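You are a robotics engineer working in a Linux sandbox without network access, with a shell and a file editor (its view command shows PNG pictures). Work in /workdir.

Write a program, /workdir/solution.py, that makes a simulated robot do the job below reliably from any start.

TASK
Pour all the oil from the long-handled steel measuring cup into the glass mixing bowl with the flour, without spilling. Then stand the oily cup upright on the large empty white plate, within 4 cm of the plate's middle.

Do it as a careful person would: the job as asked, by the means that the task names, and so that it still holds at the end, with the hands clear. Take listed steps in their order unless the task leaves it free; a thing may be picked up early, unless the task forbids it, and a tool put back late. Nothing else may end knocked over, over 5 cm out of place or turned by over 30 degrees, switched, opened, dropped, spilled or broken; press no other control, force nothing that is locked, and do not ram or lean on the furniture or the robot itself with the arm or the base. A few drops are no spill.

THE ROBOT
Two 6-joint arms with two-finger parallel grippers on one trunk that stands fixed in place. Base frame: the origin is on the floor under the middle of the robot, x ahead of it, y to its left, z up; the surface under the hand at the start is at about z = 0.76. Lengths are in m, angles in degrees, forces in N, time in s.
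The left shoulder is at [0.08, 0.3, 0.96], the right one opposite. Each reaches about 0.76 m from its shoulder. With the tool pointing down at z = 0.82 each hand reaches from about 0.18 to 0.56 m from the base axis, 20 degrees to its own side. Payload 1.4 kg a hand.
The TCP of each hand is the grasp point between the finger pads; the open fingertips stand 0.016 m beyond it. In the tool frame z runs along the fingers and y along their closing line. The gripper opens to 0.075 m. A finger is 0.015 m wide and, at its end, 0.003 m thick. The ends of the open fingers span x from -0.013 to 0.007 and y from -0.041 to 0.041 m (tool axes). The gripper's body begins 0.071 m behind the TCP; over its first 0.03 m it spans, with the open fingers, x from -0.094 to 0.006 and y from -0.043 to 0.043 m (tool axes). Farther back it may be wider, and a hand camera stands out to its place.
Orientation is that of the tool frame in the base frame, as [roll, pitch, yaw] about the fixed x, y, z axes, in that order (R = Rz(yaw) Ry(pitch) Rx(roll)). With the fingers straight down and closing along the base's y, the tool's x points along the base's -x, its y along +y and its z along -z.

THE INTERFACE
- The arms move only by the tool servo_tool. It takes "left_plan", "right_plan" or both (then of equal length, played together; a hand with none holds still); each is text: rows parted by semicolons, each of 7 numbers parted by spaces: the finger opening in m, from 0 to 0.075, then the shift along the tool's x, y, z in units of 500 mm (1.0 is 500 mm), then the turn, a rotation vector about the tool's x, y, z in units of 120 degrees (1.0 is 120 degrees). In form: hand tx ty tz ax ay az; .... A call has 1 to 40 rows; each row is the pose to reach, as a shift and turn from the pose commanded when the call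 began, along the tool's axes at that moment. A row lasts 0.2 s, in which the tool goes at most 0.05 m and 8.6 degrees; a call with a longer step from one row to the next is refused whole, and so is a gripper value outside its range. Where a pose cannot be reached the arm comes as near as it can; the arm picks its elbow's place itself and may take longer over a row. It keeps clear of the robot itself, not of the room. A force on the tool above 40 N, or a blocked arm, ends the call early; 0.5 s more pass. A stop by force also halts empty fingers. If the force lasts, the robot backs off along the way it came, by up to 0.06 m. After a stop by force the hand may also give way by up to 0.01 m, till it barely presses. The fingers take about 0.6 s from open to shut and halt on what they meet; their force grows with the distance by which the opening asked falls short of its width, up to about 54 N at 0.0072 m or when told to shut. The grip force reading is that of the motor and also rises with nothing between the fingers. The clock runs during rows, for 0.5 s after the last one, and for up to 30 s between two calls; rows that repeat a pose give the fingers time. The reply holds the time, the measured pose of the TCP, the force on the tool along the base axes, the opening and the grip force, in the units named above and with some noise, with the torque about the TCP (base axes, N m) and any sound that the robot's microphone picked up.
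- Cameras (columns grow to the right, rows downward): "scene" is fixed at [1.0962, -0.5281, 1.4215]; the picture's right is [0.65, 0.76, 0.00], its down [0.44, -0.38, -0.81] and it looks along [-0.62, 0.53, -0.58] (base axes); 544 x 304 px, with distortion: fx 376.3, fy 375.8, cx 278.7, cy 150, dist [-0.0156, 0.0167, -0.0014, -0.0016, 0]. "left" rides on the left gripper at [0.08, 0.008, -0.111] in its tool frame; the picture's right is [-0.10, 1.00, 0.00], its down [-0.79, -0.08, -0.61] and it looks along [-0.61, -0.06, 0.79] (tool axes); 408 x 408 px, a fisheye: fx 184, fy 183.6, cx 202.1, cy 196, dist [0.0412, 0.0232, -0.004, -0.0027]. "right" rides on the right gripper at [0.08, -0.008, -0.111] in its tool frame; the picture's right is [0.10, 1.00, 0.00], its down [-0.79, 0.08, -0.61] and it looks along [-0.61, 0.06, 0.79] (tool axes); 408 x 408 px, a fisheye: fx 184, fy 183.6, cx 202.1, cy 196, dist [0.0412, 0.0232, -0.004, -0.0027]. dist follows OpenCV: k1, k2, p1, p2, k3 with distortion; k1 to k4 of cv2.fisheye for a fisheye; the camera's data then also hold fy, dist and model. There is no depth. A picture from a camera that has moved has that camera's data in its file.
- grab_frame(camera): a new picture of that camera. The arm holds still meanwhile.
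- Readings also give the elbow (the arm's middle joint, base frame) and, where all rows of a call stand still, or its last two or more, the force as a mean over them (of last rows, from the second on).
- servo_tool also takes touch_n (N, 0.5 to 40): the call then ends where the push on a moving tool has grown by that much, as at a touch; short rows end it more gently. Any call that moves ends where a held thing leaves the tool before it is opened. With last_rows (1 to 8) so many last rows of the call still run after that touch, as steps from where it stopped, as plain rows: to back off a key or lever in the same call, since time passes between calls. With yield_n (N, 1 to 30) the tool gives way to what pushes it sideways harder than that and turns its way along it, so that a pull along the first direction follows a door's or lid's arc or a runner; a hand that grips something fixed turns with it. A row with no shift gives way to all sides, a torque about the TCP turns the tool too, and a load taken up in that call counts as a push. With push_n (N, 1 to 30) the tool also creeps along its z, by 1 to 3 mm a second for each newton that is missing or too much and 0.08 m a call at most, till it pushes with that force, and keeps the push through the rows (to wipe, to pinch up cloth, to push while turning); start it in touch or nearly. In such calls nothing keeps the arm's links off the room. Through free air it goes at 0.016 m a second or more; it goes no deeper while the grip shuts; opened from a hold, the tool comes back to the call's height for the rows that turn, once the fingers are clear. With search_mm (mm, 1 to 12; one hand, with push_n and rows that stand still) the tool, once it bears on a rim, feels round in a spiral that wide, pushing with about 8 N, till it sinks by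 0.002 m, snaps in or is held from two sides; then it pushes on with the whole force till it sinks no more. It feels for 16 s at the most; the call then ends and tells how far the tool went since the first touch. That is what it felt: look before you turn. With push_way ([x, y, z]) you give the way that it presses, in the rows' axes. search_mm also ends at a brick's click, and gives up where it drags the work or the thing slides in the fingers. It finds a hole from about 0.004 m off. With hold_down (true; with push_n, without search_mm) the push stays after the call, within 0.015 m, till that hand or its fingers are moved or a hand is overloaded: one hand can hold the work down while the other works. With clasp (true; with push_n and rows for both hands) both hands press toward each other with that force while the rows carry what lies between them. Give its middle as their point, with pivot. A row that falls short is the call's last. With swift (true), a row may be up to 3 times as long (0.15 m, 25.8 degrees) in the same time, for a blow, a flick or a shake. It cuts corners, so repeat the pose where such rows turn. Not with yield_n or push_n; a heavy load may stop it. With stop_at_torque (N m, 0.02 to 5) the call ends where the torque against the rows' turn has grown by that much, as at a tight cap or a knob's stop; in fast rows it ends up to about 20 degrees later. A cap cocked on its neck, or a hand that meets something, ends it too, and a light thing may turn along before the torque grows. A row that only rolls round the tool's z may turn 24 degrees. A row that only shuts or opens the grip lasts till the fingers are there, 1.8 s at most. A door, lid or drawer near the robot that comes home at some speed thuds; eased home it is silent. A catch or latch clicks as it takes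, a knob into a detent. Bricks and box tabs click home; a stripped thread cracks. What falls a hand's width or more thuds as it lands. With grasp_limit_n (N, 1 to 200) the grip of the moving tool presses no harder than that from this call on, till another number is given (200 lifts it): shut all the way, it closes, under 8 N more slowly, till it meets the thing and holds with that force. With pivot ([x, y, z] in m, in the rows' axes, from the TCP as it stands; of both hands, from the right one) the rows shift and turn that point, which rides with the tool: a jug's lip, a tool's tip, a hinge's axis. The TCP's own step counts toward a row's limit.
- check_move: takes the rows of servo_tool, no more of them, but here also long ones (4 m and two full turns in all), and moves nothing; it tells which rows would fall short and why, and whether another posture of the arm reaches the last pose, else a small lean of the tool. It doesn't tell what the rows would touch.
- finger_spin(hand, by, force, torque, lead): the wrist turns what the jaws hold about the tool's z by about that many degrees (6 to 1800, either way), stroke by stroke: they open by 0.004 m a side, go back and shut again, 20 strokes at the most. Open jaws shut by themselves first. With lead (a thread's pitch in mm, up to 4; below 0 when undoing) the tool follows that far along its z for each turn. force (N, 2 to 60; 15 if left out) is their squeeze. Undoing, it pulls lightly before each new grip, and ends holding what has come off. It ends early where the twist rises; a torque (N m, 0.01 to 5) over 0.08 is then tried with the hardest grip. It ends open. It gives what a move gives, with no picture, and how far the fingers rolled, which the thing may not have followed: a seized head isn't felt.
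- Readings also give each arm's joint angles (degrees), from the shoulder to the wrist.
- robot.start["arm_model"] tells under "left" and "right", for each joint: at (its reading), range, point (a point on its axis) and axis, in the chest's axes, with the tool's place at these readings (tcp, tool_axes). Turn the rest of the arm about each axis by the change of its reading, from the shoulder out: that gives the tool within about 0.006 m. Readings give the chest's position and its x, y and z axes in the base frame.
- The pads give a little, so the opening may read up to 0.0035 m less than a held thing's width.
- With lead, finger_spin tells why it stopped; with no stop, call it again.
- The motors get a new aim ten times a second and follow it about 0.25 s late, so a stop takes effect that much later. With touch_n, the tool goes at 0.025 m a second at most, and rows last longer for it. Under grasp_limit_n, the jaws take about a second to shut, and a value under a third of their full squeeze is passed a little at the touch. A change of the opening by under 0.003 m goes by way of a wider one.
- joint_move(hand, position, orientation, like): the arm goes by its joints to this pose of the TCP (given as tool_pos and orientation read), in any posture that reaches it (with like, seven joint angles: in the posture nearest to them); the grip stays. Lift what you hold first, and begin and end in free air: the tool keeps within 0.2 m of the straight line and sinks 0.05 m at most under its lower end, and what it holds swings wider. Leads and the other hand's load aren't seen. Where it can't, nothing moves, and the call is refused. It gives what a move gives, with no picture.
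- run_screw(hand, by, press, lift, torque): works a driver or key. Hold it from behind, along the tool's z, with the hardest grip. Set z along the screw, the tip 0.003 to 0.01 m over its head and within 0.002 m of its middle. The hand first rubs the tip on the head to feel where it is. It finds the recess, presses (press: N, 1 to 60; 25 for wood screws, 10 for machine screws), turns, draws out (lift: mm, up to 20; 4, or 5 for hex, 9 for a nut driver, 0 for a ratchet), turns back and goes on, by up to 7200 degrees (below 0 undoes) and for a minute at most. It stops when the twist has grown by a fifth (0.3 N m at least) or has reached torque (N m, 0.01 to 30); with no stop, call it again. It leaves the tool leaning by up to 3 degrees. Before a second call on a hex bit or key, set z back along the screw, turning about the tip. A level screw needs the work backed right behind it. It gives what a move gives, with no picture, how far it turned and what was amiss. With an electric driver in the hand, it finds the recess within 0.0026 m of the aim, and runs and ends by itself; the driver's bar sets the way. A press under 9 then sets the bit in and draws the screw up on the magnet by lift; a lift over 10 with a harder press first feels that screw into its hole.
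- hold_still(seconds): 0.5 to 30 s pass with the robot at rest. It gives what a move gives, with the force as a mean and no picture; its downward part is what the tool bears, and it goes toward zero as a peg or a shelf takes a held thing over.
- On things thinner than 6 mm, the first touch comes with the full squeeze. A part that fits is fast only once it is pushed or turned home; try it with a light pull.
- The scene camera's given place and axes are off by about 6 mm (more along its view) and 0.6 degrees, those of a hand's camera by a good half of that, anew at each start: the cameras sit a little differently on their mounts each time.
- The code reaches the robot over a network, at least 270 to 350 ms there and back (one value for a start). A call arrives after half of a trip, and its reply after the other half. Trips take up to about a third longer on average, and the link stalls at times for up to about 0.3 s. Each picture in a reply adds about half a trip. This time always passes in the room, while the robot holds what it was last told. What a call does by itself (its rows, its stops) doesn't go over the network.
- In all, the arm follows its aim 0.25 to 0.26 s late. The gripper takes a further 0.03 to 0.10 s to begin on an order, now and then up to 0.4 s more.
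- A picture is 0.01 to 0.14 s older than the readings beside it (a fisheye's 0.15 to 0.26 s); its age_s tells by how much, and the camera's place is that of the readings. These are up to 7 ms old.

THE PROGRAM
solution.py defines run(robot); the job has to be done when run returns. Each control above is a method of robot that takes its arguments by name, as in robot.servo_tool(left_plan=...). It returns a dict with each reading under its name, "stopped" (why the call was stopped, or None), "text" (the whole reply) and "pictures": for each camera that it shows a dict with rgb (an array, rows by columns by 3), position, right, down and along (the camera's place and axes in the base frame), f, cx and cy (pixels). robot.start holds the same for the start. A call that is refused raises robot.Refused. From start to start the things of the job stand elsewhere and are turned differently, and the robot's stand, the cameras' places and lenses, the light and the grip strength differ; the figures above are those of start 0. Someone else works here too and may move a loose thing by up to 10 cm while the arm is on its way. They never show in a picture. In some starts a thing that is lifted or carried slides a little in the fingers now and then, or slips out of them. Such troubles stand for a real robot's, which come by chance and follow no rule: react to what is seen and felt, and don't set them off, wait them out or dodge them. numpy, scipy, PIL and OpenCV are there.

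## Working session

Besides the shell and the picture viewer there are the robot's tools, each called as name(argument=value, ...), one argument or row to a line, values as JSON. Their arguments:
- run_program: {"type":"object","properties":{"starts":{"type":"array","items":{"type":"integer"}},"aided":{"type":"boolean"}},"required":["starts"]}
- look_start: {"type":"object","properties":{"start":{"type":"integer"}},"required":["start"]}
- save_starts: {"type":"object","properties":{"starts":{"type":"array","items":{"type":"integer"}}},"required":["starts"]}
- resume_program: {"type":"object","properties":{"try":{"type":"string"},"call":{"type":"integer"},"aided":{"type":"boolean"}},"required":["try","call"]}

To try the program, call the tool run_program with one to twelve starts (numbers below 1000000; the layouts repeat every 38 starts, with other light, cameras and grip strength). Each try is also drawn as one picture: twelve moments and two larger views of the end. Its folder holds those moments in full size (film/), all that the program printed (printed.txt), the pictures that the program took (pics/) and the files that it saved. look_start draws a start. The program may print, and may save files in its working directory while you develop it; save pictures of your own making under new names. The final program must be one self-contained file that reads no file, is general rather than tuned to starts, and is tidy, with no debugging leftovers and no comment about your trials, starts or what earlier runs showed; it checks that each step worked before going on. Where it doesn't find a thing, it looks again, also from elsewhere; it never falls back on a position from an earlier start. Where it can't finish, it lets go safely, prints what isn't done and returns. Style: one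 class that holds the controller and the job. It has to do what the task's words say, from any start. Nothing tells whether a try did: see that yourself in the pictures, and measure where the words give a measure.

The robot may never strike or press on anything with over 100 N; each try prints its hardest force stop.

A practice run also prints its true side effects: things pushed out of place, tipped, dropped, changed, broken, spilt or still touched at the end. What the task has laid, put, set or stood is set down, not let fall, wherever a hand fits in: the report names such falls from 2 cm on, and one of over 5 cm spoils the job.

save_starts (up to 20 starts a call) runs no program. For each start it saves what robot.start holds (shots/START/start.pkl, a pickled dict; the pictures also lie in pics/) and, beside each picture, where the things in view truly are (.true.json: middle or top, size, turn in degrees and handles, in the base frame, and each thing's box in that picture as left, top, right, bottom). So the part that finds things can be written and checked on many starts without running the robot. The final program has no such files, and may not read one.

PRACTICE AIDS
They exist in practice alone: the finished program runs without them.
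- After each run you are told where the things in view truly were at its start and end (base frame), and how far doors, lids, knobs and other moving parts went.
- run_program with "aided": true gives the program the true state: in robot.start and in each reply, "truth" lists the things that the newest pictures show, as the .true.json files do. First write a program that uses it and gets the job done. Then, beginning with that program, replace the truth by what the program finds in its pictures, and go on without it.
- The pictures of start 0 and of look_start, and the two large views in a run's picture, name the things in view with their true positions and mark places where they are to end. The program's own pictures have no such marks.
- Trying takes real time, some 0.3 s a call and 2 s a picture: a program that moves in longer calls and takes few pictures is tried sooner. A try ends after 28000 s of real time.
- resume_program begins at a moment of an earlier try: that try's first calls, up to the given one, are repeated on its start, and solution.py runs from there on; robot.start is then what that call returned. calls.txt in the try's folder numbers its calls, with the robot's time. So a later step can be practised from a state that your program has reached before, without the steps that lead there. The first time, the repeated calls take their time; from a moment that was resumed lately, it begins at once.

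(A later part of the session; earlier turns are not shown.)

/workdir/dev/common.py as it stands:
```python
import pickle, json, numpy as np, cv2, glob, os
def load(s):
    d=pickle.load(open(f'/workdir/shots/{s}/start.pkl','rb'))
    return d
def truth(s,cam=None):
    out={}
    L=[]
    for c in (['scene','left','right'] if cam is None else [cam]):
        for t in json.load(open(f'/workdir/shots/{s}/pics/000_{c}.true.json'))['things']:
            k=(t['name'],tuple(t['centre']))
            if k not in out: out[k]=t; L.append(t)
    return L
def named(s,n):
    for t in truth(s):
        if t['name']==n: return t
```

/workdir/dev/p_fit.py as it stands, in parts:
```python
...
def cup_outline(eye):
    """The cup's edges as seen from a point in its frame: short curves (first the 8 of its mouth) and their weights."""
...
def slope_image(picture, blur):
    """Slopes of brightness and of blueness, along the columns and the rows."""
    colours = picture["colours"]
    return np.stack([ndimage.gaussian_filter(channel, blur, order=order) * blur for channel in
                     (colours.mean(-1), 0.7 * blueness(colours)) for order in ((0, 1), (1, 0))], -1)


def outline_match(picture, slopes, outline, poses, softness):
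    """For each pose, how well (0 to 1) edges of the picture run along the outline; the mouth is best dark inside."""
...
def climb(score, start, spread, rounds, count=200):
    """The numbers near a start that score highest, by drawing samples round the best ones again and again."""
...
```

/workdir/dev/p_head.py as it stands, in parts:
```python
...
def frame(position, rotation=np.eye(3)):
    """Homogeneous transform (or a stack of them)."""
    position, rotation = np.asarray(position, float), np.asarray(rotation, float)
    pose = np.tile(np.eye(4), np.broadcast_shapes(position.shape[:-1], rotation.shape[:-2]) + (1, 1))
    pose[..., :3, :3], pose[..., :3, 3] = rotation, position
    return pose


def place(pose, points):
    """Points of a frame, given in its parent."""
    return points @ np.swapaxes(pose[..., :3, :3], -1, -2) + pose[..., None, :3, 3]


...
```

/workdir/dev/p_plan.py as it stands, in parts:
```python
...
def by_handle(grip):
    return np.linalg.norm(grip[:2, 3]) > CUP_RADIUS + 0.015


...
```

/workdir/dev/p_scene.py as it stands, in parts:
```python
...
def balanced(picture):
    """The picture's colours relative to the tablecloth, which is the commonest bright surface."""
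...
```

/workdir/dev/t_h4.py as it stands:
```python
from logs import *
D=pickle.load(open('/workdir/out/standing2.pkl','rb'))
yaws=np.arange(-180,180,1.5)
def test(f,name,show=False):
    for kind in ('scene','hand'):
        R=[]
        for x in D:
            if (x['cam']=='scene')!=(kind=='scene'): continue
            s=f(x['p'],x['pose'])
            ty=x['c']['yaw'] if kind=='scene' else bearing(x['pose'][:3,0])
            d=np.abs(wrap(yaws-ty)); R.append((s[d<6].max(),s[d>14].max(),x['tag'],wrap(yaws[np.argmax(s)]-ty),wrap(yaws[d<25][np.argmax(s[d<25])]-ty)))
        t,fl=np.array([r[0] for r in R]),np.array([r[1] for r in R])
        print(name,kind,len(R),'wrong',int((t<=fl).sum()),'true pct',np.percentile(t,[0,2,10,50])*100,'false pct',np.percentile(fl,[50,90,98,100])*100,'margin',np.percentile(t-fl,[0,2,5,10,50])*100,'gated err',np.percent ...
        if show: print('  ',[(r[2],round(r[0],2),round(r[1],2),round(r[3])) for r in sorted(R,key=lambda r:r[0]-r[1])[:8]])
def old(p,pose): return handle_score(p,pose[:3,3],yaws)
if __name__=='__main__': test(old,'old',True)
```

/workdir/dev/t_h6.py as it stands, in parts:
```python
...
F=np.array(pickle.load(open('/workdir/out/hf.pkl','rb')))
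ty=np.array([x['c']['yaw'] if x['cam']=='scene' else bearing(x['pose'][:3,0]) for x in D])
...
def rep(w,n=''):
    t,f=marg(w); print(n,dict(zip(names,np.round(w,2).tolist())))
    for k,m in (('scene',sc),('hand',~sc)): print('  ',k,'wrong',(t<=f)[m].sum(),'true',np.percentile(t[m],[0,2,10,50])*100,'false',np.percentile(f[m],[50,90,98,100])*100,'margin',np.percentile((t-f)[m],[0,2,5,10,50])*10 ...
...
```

View /workdir/out/a.png

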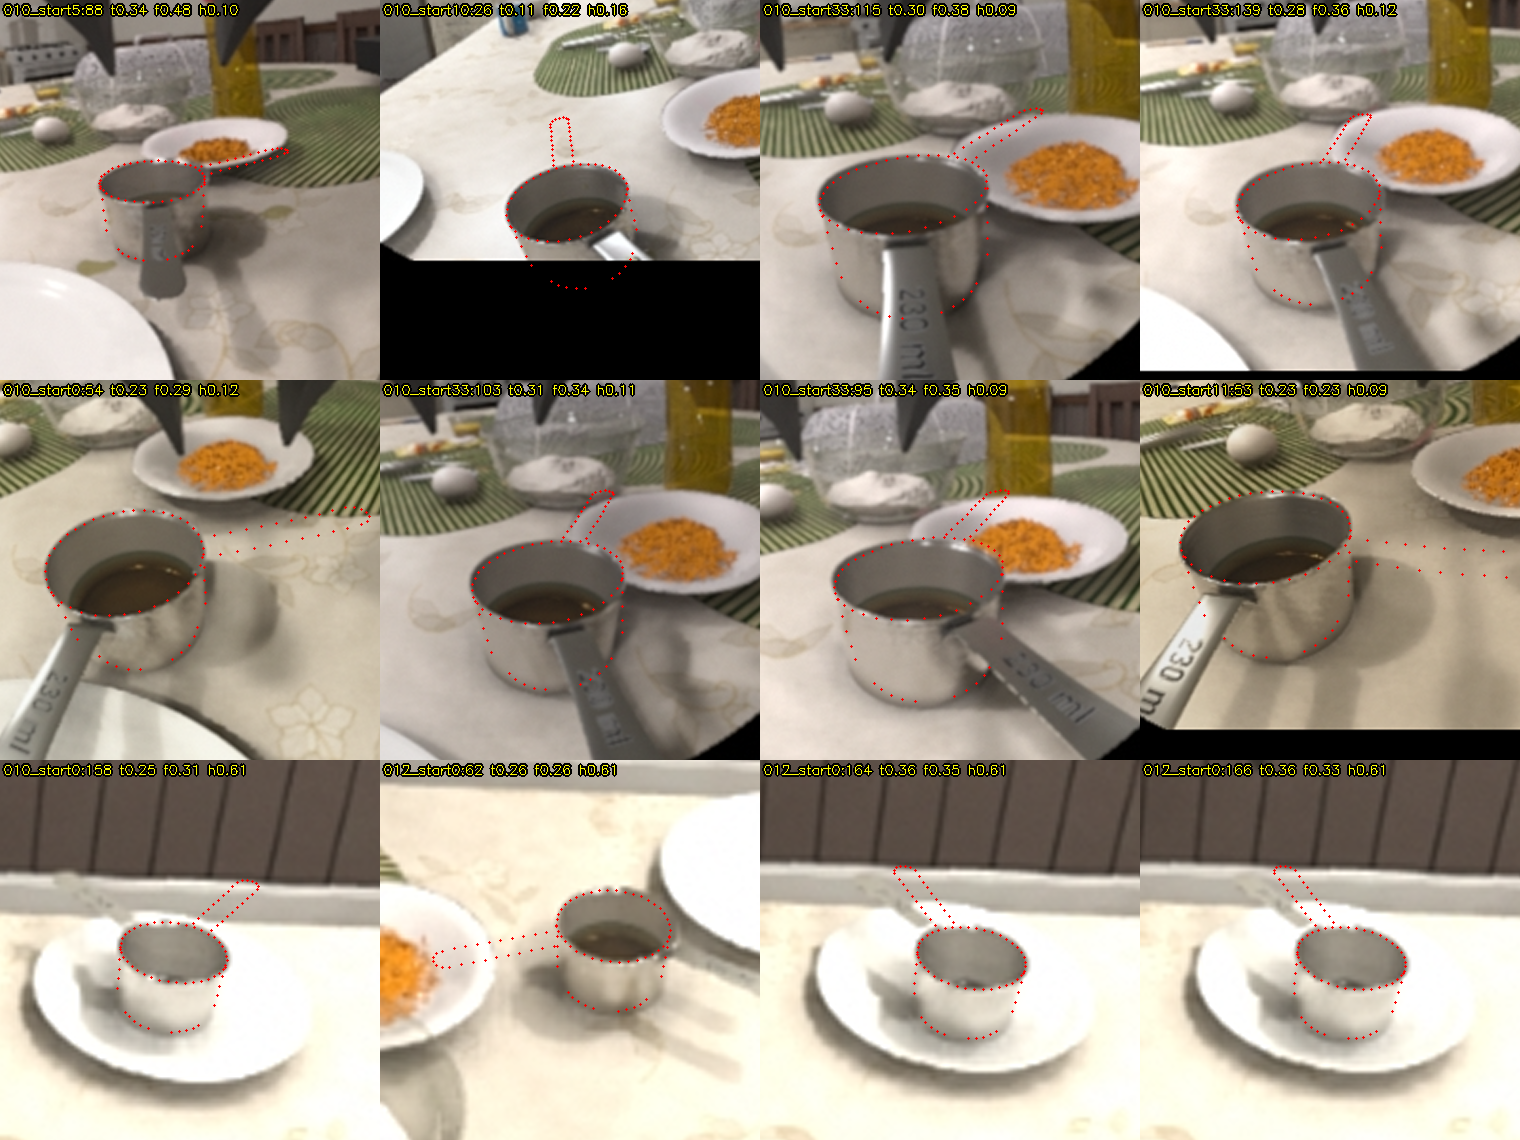

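```bash
cd /workdir/dev && cat > t_h8.py <<'E'
from t_h6 import *
import itertools
def votes(w):
    s=(F@np.asarray(w,np.float32)).max(-1); G={}
    for i,x in enumerate(D):
        if not sc[i] and (x['tag'][:3]!='011' or int(x['tag'].split(':')[1])>=0): G.setdefault((x['tag'].split(':')[0],tuple(x['c']['centre']),x['cam']),[]).append(i)
    R=[]
    for k,ii in G.items():
        ii=ii[-3:]
        if len(ii)<3: continue
        rel=[np.roll(s[i],-int(round(ty[i]/1.5))) for i in ii]; m=np.mean(rel,0); dd=np.abs(yaws)
        R.append((m[dd<6].max(),m[dd>14].max()))
    R=np.array(R); print('   votes',len(R),'true',np.percentile(R[:,0],[0,10,50])*100,'false',np.percentile(R[:,1],[50,90,100])*100,'margin',np.sort(R[:,0]-R[:,1])[:4]*100)
for w in ([.2,.2,0,.1,.15,-.15,-.2,.15,.15,-.2,0.],[.5,0,0,0,.15,-.15,-.2,.15,.15,-.2,0.],[.5,0,0,0,.15,-.15,-.2,.2,.15,0,0.],[.5,0,0,0,.15,-.15,-.2,.2,0,0,0.],[.5,0,0,0,.15,0,-.25,.2,.15,-.2,0.],[.4,0,0,0,.15,-.15,-.25,.3,.15,-.15,0.]):
    rep(np.array(w)); votes(w)
E
python3 t_h8.py | cut -c1-220
```

```text
 {'mean': 0.2, 'min': 0.2, 'minmin': 0.0, 'root': 0.1, 'tip': 0.15, 'beyond': -0.15, 'beside': -0.2, 'bar': 0.15, 'steel': 0.15, 'colourful': -0.2, 'dark': 0.0}
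   scene wrong 1 true [25.4 30.3 48.9 62.6] false [28.2 37.7 44.4 46.6] margin [-5.5  3.   7.5 15.5 35.6] ['010_start0:158', '012_start0:62', '012_start0:164', '012_start0:166', '012_start0:64']
   hand wrong 13 true [11.3 22.  32.4 53.7] false [26.1 36.  43.9 49.1] margin [-21.9  -9.1  -1.9   1.7  27.3] ['011_start3:12', '011_start12:27', '010_start5:88', '010_start10:26', '011_start3:20']
   votes 28 true [31.2 37.3 53. ] false [23.1 33.6 46. ] margin [-4.1  0.5  4.8 13. ]
 {'mean': 0.5, 'min': 0.0, 'minmin': 0.0, 'root': 0.0, 'tip': 0.15, 'beyond': -0.15, 'beside': -0.2, 'bar': 0.15, 'steel': 0.15, 'colourful': -0.2, 'dark': 0.0}
   scene wrong 2 true [27.9 32.6 51.  63.6] false [30.9 41.4 47.  50.3] margin [-4.9  1.8  8.1 13.2 34.7] ['010_start0:158', '012_start0:164', '012_start0:62', '012_start0:166', '012_start0:64']
   hand wrong 18 true [ 9.8 19.5 32.6 56.7] false [29.5 39.9 45.5 53.3] margin [-27.2 -11.2  -7.1   1.   26.9] ['011_start3:12', '011_start12:27', '011_start3:20', '010_start10:26', '010_start33:139']
   votes 28 true [32.9 36.9 56.2] false [26.4 37.8 45.8] margin [-2.6  0.2  2.8  8.2]
 {'mean': 0.5, 'min': 0.0, 'minmin': 0.0, 'root': 0.0, 'tip': 0.15, 'beyond': -0.15, 'beside': -0.2, 'bar': 0.2, 'steel': 0.15, 'colourful': 0.0, 'dark': 0.0}
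   scene wrong 4 true [25.7 32.9 54.9 67.3] false [31.5 43.5 49.1 52.6] margin [-5.   0.7  9.  14.8 37.4] ['010_start0:158', '012_start0:62', '012_start0:64', '012_start0:164', '012_start0:166']
   hand wrong 21 true [16.2 21.4 33.1 58.6] false [31.2 41.7 46.7 53.9] margin [-24.2 -15.   -9.1  -0.7  27.8] ['011_start12:27', '011_start3:12', '011_start3:20', '010_start11:53', '010_start11:51']
   votes 28 true [33.3 39.3 58.3] false [28.  39.4 46.9] margin [-2.9  0.5  2.2  5.2]
 {'mean': 0.5, 'min': 0.0, 'minmin': 0.0, 'root': 0.0, 'tip': 0.15, 'beyond': -0.15, 'beside': -0.2, 'bar': 0.2, 'steel': 0.0, 'colourful': 0.0, 'dark': 0.0}
   scene wrong 4 true [21.  25.6 41.3 63.2] false [26.3 34.9 42.7 44. ] margin [-7.2  1.1  9.4 15.5 37.6] ['012_start0:64', '012_start0:62', '012_start0:32', '010_start0:158', 'shot40']
   hand wrong 27 true [11.6 13.9 23.9 46.1] false [26.8 36.5 42.6 45.6] margin [-25.8 -19.7 -11.9  -5.5  20. ] ['010_start11:51', '010_start11:53', '011_start3:20', '011_start12:29', '011_start2:24']
   votes 28 true [23.7 31.1 46.1] false [24.8 34.2 42. ] margin [-4.6 -3.5 -1.   2.5]
 {'mean': 0.5, 'min': 0.0, 'minmin': 0.0, 'root': 0.0, 'tip': 0.15, 'beyond': 0.0, 'beside': -0.25, 'bar': 0.2, 'steel': 0.15, 'colourful': -0.2, 'dark': 0.0}
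   scene wrong 3 true [28.1 34.9 53.5 69.3] false [34.8 44.  51.4 53.6] margin [-6.8  0.8  6.9 15.9 36. ] ['010_start0:158', '012_start0:64', '012_start0:62', 'shot16', 'shot40']
   hand wrong 23 true [ 9.9 20.  32.7 59.6] false [32.5 43.8 51.  53.7] margin [-31.  -14.   -9.2  -3.1  26.1] ['011_start3:12', '011_start12:27', '011_start3:20', '010_start10:26', '010_start33:139']
   votes 28 true [33.1 38.5 58.5] false [29.8 40.8 49.1] margin [-6.9 -1.1 -0.5  6.4]
 {'mean': 0.4, 'min': 0.0, 'minmin': 0.0, 'root': 0.0, 'tip': 0.15, 'beyond': -0.15, 'beside': -0.25, 'bar': 0.3, 'steel': 0.15, 'colourful': -0.15, 'dark': 0.0}
   scene wrong 4 true [11.2 27.2 48.7 65.2] false [27.7 38.9 44.5 48.4] margin [-12.3   0.8   7.9  16.2  39. ] ['012_start0:62', '012_start0:64', '010_start0:158', '012_start0:164', 'shot40']
   hand wrong 17 true [10.7 19.6 29.9 54.8] false [25.9 37.1 42.7 47.6] margin [-25.2  -9.9  -6.2   1.   28.6] ['011_start3:12', '011_start12:27', '011_start3:20', '010_start33:139', '010_start10:26']
   votes 28 true [28.6 35.9 54.7] false [22.7 34.8 41.2] margin [-2.1  0.9  2.1 10.1]
```

```bash
cd /workdir/dev && cat > t_held.py <<'E'
from logs import *
H=pickle.load(open('/workdir/out/held.pkl','rb'))
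def fit_held(picture, hand, grip):
    slopes=slope_image(picture,1.2); eye=np.array(picture['position'])
    best=(-9,None,None)
    usual=np.array([.003,.002,.003,3,12,3.])
    def poses(n): return hand@frame(n[...,:3],Rotation.from_rotvec(n[...,3:],degrees=True).as_matrix())@np.linalg.inv(grip)
    found=[]
    for droop in range(0,31,5):
        start=np.array([0,0,0,0,-droop,0.]); cup=poses(start)
        curves,weights=cup_outline((eye-cup[:3,3])@cup[:3,:3])
        weights=weights.copy(); weights[:8]*=.25; weights[[9,10,13,14]]*=.3; weights[[11,12,15,16]]*=2; weights/=weights.sum()
        sc=lambda n: outline_match(picture,slopes,(curves,weights),poses(n),.02)-.008*np.sum((n/usual)**2,-1)
        n=climb(sc,start,[.002,.001,.002,2,2.5,2],7); found.append((sc(n),n))
    s,n=max(found,key=lambda f:f[0]); return poses(n),s,n
if __name__=='__main__':
    I=[]
    for x in H:
        if x['tag'][:3]!='012' and not by_handle(x['grip']): pass
        p=x['p']; p['colours']=balanced(p); c=x['c']
        cup,s,n=fit_held(p,x['hand'],x['grip']); bel=x['hand']@np.linalg.inv(x['grip'])
        v=np.array(c['handles'][0])-c['centre']; tp=np.degrees(np.arctan2(v[2],np.hypot(*v[:2])))-24.8
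        pit=lambda T:np.degrees(np.arcsin(T[2,0]))
        x.update(cup=cup,s=s,n=n,tp=tp-pit(bel),fp=pit(cup)-pit(bel),dz=c['centre'][2]-place(bel,np.array([[.0435,0,-.026]]))[0,2],fz=place(cup,np.array([[.0435,0,-.026]]))[0,2]-place(bel,np.array([[.0435,0,-.026]]))[0,2])
    pickle.dump(H,open('/workdir/out/held2.pkl','wb'))
    for h in (True,False):
        print('handle' if h else 'rim'); last=None
        for x in H:
            if by_handle(x['grip'])==h:
                r=x['tag'].split(':')[0]
                print(('\n'+r if r!=last else '')+f" [{x['tag'].split(':')[1]} {x['s']:.2f} p{x['tp']:.0f}/{x['fp']:.0f} z{1e3*x['dz']:.0f}/{1e3*x['fz']:.0f}]",end=''); last=r
        print()
E
time python3 t_held.py
```

```text
handle

009_start7 [30 0.36 p6/4 z-10/-1] [36 0.58 p6/4 z-15/-1] [54 0.57 p6/4 z-15/-2] [59 0.56 p6/3 z-9/-1] [71 0.46 p5/-0 z-8/2]
010_start0 [104 0.42 p3/0 z5/2] [112 0.43 p8/-1 z-5/2] [134 0.45 p10/0 z-4/2] [141 0.50 p9/0 z5/1] [150 0.49 p10/0 z5/1]
010_start1 [25 0.47 p-1/-0 z-10/-3] [30 0.44 p-0/2 z-11/-3] [33 0.47 p0/2 z-11/-3] [37 0.38 p-0/3 z-11/-2] [40 0.39 p-0/3 z-11/-2] [44 0.38 p-0/-0 z-11/-3] [47 0.38 p-0/-1 z-11/-3] [51 0.36 p0/1 z-11/-2] [54 0.40 p1/-2 z-11/-3] [58 0.35 p-1/-1 z-10/-3] [61 0.38 p0/-0 z-11/-3] [65 0.40 p-0/3 z-10/-2] [68 0.38 p-0/3 z-10/-2] [72 0.38 p1/3 z-11/-2] [75 0.42 p1/3 z-11/-2] [79 0.40 p-0/2 z-10/-1] [82 0.40 p-0/2 z-10/-1] [86 0.39 p-0/0 z-10/-2] [89 0.34 p-0/-1 z-10/-3] [93 0.36 p1/1 z-11/-2] [96 0.41 p1/-2 z-11/-4]
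010_start10 [20 0.40 p4/-2 z4/1] [41 0.46 p1/4 z-15/-6] [48 0.45 p1/4 z-19/-6] [71 0.47 p2/8 z-19/-6] [78 0.42 p2/5 z-14/-4] [89 0.41 p1/-6 z-14/-0]
010_start11 [100 0.42 p-1/3 z-7/-3] [105 0.53 p-2/-1 z-1/-4] [127 0.46 p-2/-1 z-2/-4] [133 0.49 p-3/5 z2/-3] [146 0.44 p-4/6 z4/-3]
010_start37 [25 0.52 p2/2 z-14/-4] [30 0.57 p0/1 z-9/-5] [41 0.52 p0/2 z-8/-6] [66 0.58 p-1/-2 z-4/-3] [72 0.28 p5/4 z-8/-8] [99 0.43 p5/4 z-6/-8] [105 0.50 p6/8 z-3/-8] [116 0.47 p5/8 z-2/-8]
010_start5 [119 0.48 p0/1 z12/1] [125 0.47 p-2/0 z18/2] [148 0.49 p1/4 z16/-1] [154 0.58 p3/6 z18/-3] [166 0.58 p5/7 z19/-3]
010_start6 [21 0.43 p3/5 z9/2] [27 0.43 p13/10 z0/-8] [48 0.44 p9/5 z1/-3] [54 0.47 p9/6 z11/-2] [64 0.50 p6/5 z11/0] [85 0.35 p5/1 z-6/-1] [90 0.26 p13/-21 z-11/18] [102 0.45 p0/12 z-2/-7]
012_start0 [110 0.46 p3/-0 z-6/-2] [114 0.52 p6/3 z-14/-3] [118 0.50 p5/2 z-15/-3] [131 0.37 p14/8 z-18/-0] [135 0.28 p17/-9 z-9/6] [144 0.39 p17/12 z-8/-12] [158 0.33 p18/-14 z9/5]
012_start1 [21 0.52 p0/1 z-8/-4] [25 0.49 p2/-0 z-9/-3] [28 0.53 p2/0 z-9/-3] [30 0.53 p2/1 z-10/-6] [43 0.51 p2/-0 z-11/-4] [47 0.47 p1/6 z-12/-3] [50 0.47 p1/4 z-12/-4] [52 0.41 p3/-0 z-11/-4] [61 0.41 p2/1 z-10/-4] [80 0.34 p0/-3 z-16/3] [84 0.42 p1/6 z-16/-5] [87 0.40 p1/4 z-16/-6] [94 0.40 p1/-3 z-16/1] [106 0.39 p1/2 z-9/1]
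012_start33 [55 0.42 p3/-0 z-17/-3] [59 0.48 p10/5 z-30/-6] [64 0.48 p10/6 z-32/-6] [77 0.47 p16/10 z-34/-8] [81 0.58 p15/10 z-26/-7] [90 0.53 p15/11 z-24/-8]
012_start6 [22 0.47 p0/1 z8/-0] [26 0.53 p1/-1 z5/0] [31 0.56 p3/3 z3/-0] [44 0.48 p3/4 z1/-0] [48 0.55 p6/6 z8/-1] [58 0.50 p5/6 z9/-2] [71 0.43 p5/3 z15/-1]
rim

010_start0 [24 0.34 p1/-1 z-15/-5] [30 0.31 p4/1 z-9/-6] [39 0.33 p4/2 z-8/-6] [61 0.23 p0/-28 z-32/-21] [67 0.25 p1/-29 z-32/-21] [77 0.22 p3/-27 z-26/-18]
010_start11 [23 0.38 p-1/-3 z0/-3] [28 0.44 p-3/-5 z3/-4] [38 0.36 p-3/-3 z5/-5] [62 0.34 p-3/-5 z16/-8] [68 0.32 p-4/-3 z-5/-7] [78 0.29 p-4/0 z-4/-2]
010_start33 [59 0.26 p-3/10 z-29/9] [65 0.25 p-8/-2 z-29/-7] [80 0.43 p6/-5 z-6/-9] [121 0.32 p6/-8 z-20/-5] [126 0.38 p5/2 z-18/3] [134 0.32 p5/3 z-17/5]
010_start5 [33 0.36 p-2/-2 z10/-7] [39 0.43 p-4/-2 z8/-8] [49 0.44 p-4/-3 z10/-6] [74 0.29 p0/1 z-1/-5]
012_start0 [23 0.53 p-0/-0 z-11/-3] [44 0.35 p3/-2 z-10/-1] [48 0.34 p3/-2 z-8/-2] [57 0.30 p5/-4 z-6/-6] [76 0.33 p-3/2 z-22/0] [81 0.28 p-0/-4 z-16/-9] [91 0.40 p1/-7 z-14/-10] [179 0.29 p-4/-3 z-11/-4] [183 0.35 p-3/-0 z-8/-2] [193 0.31 p-3/8 z-8/4]
012_start33 [21 0.54 p2/-3 z10/-3] [26 0.58 p-3/-1 z4/-4] [35 0.60 p-2/-1 z6/-3]
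real	1m6.030s
user	1m5.201s
sys	0m1.012s
```

```bash
cd /workdir/dev && cat t_plan.py; cat t_scene.py | head -40
```

```text
import time,sys
exec(''.join(open(f).read() for f in ('p_head.py','p_scene.py','p_arm.py','p_plan.py')))
from common import *
np.set_printoptions(precision=2,suppress=True,linewidth=200)
for s in [int(a) for a in sys.argv[1:]] or range(38):
    t0=time.time()
    c=named(s,'measuring cup'); C=np.array(c['centre'])-.0435*heading(c['yaw']); cup=standing(C,c['yaw'])
    g=lambda n:np.array(named(s,n)['centre'][:2]) if named(s,n) else np.array([.9,.07])
    bowl,plate=g('glass mixing bowl'),g('side plate')
    posts=[(*bowl,BOWL_RADIUS,BOWL_TOP),(*plate,PLATE_RADIUS,PLATE_TOP),(*g('plate'),DISH_RADIUS,DISH_TOP),(*g('oil bottle'),BOTTLE_RADIUS,BOTTLE_TOP)]
    aft={};out=f'{s}'
    for h in SIDES:
        po=[best_pour(h,handle_grip(t),bowl,posts) for t in TILTS]; st=[best_stand(h,handle_grip(t),plate,posts) for t in TILTS]
        aft[h]=np.minimum([p[0] for p in po],[p[0] for p in st]); v=handle_ease(h,cup,posts,aft[h]); k=np.argmax(aft[h]) if v.max()<0 else v.argmax()
        if aft[h].max()>0: out+=f' | {h} v {v.max():.2f} tilt {TILTS[k]:.0f} pour {po[k][0]:.2f} {po[k][1]*[1,1,1,1,100,100]} st {st[k][0]:.2f}'
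    p=load(s)['pictures']['scene']; p=dict(p,colours=balanced(p),hidden=np.zeros(p['rgb'].shape[:2],np.uint8))
    cl=clutter(masked(p,moved_balls(cup,CUP_COVER)))
    for it in range(3):
        if max(handle_ease(h,cup,posts,aft[h]).max() for h in SIDES)>0.1: break
        spots=GRID[::10,::10]; ok=(cl[::10,::10]<.1)&(np.linalg.norm(spots-cup[:2,3],axis=-1)<.13); spots=spots[ok]
        spots=spots[gap(at_height(spots,TABLE)[:,None],np.array([CUP_RADIUS+.025]),posts)>0]; yaws=np.arange(-180,180,10.)
        T=standing(spots[:,None],yaws).reshape(-1,4,4)
        worth=np.minimum(np.max([handle_ease(h,T,posts,aft[h]).max(-1) for h in SIDES],0),.6)-1.5*np.linalg.norm(T[:,:2,3]-cup[:2,3],axis=1)-np.abs(wrap(bearing(T[:,:3,0])-bearing(cup[:3,0])))/600
        b=max([(*best_shift(h,shift_grips(h,cup,posts),T,worth,posts),h) for h in SIDES],key=lambda b:b[0])
        if b[1] is None: out+=' NO SHIFT'; break
        tool=cup@b[1]
        out+=f'\n     {len(spots)} shift {b[3]} {by_handle(b[1])} {b[0]:.2f} az {bearing(tool[:3,2]):.0f} tilt {np.degrees(np.arccos(-tool[2,2])):.0f} by {(b[2][:2,3]-cup[:2,3])*100} yaw {bearing(cup[:3,0]):.0f}->{bearing(b[2][:3,0]):.0f} take {pick_ease(b[3],tool,posts,[.07]):.2f} put {pick_ease(b[3],b[2]@b[1],posts,[.07]):.2f}'; cup=b[2]
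        out+=f' then {max(handle_ease(h,cup,posts,aft[h]).max() for h in SIDES):.2f}'
    print(out,f'{time.time()-t0:.1f}s',flush=True)
import sys,time
exec(open('p_head.py').read()+open('p_scene.py').read())
from common import *
np.set_printoptions(precision=1,suppress=True,linewidth=200)
def two(score,r=.06):
    c=np.unravel_index(np.argmax(score),score.shape); return score[c],score[np.linalg.norm(GRID-GRID[c],axis=-1)>r].max()
S=[int(os.path.basename(p)) for p in glob.glob('../shots/*')]; S.sort()
E={};
for s in S:
    p=load(s)['pictures']['scene']; out=f'{s:3d}'; t0=time.time()
    c=named(s,'measuring cup'); C=np.array(c['centre'])-.0435*heading(c['yaw'])
    for n,sc,T in [('plate',plate_score(p),named(s,'side plate')),('dish',dish_score(p),named(s,'plate')),('flour',flour_score(p),named(s,'glass mixing bowl')),('cap',cap_score(p),named(s,'oil bottle')),('cup',mouth_score(p,RIM),dict(centre=C))]:
        xy=peak(sc,-1); a,b=two(sc); e=(xy-T['centre'][:2])*1e3 if T else np.zeros(2)
        E.setdefault(n,[]).append([*e,a,b,s])
    yaws=np.arange(-180,180,1.5); h=handle_score(p,at_height(xy,RIM),yaws); k=h.argmax()
    E.setdefault('yaw',[]).append([wrap(yaws[k]-c['yaw']),0,h[k],h[np.abs(wrap(yaws-yaws[k]))>20].max(),s])
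print(time.time()-t0)
P=np.array(E['plate'])
for n,v in E.items():
    v=np.array(v); d=v[:,:2]-(P[:,:2] if n not in('plate','yaw') else 0)
    print(n,'mean',v[:,:2].mean(0),'sd',v[:,:2].std(0),'max',np.abs(v[:,:2]).max(0),'rel sd',d.std(0),np.abs(d).max(0))
    print('   lowest',[(int(r[4]),round(float(r[2]),2),round(float(r[3]),2)) for r in v[np.argsort(v[:,2])[:5]]],'rival',[(int(r[4]),round(float(r[2]),2),round(float(r[3]),2)) for r in v[np.argsort(v[:,2]-v[:,3])[:5]]])
    print('   worst',[(int(r[4]),r[:2].round().tolist()) for r in v[np.argsort(-np.hypot(*d.T))[:5]]])
for n,z in (('flour',FLOUR_LEVEL),('dish',DISH_TOP),('cup',RIM),('cap',BOTTLE_TOP)):
    A=[];b=[]
    for r,pl in zip(E[n],E['plate']):
        s=int(r[4]); 
        if s%38==1 or np.hypot(r[0]-pl[0],r[1]-pl[1])>30: continue
        c=load(s)['pictures']['scene']['position']; T=np.array(named(s,{'flour':'glass mixing bowl','dish':'plate','cup':'measuring cup','cap':'oil bottle'}[n])['centre'])
        d=(T[:2]-c[:2])/(c[2]-z)
        A+=[[d[0],1,0],[d[1],0,1]]; b+=[r[0],r[1]]
    print(n,np.linalg.lstsq(np.array(A),np.array(b),rcond=None)[0])
```

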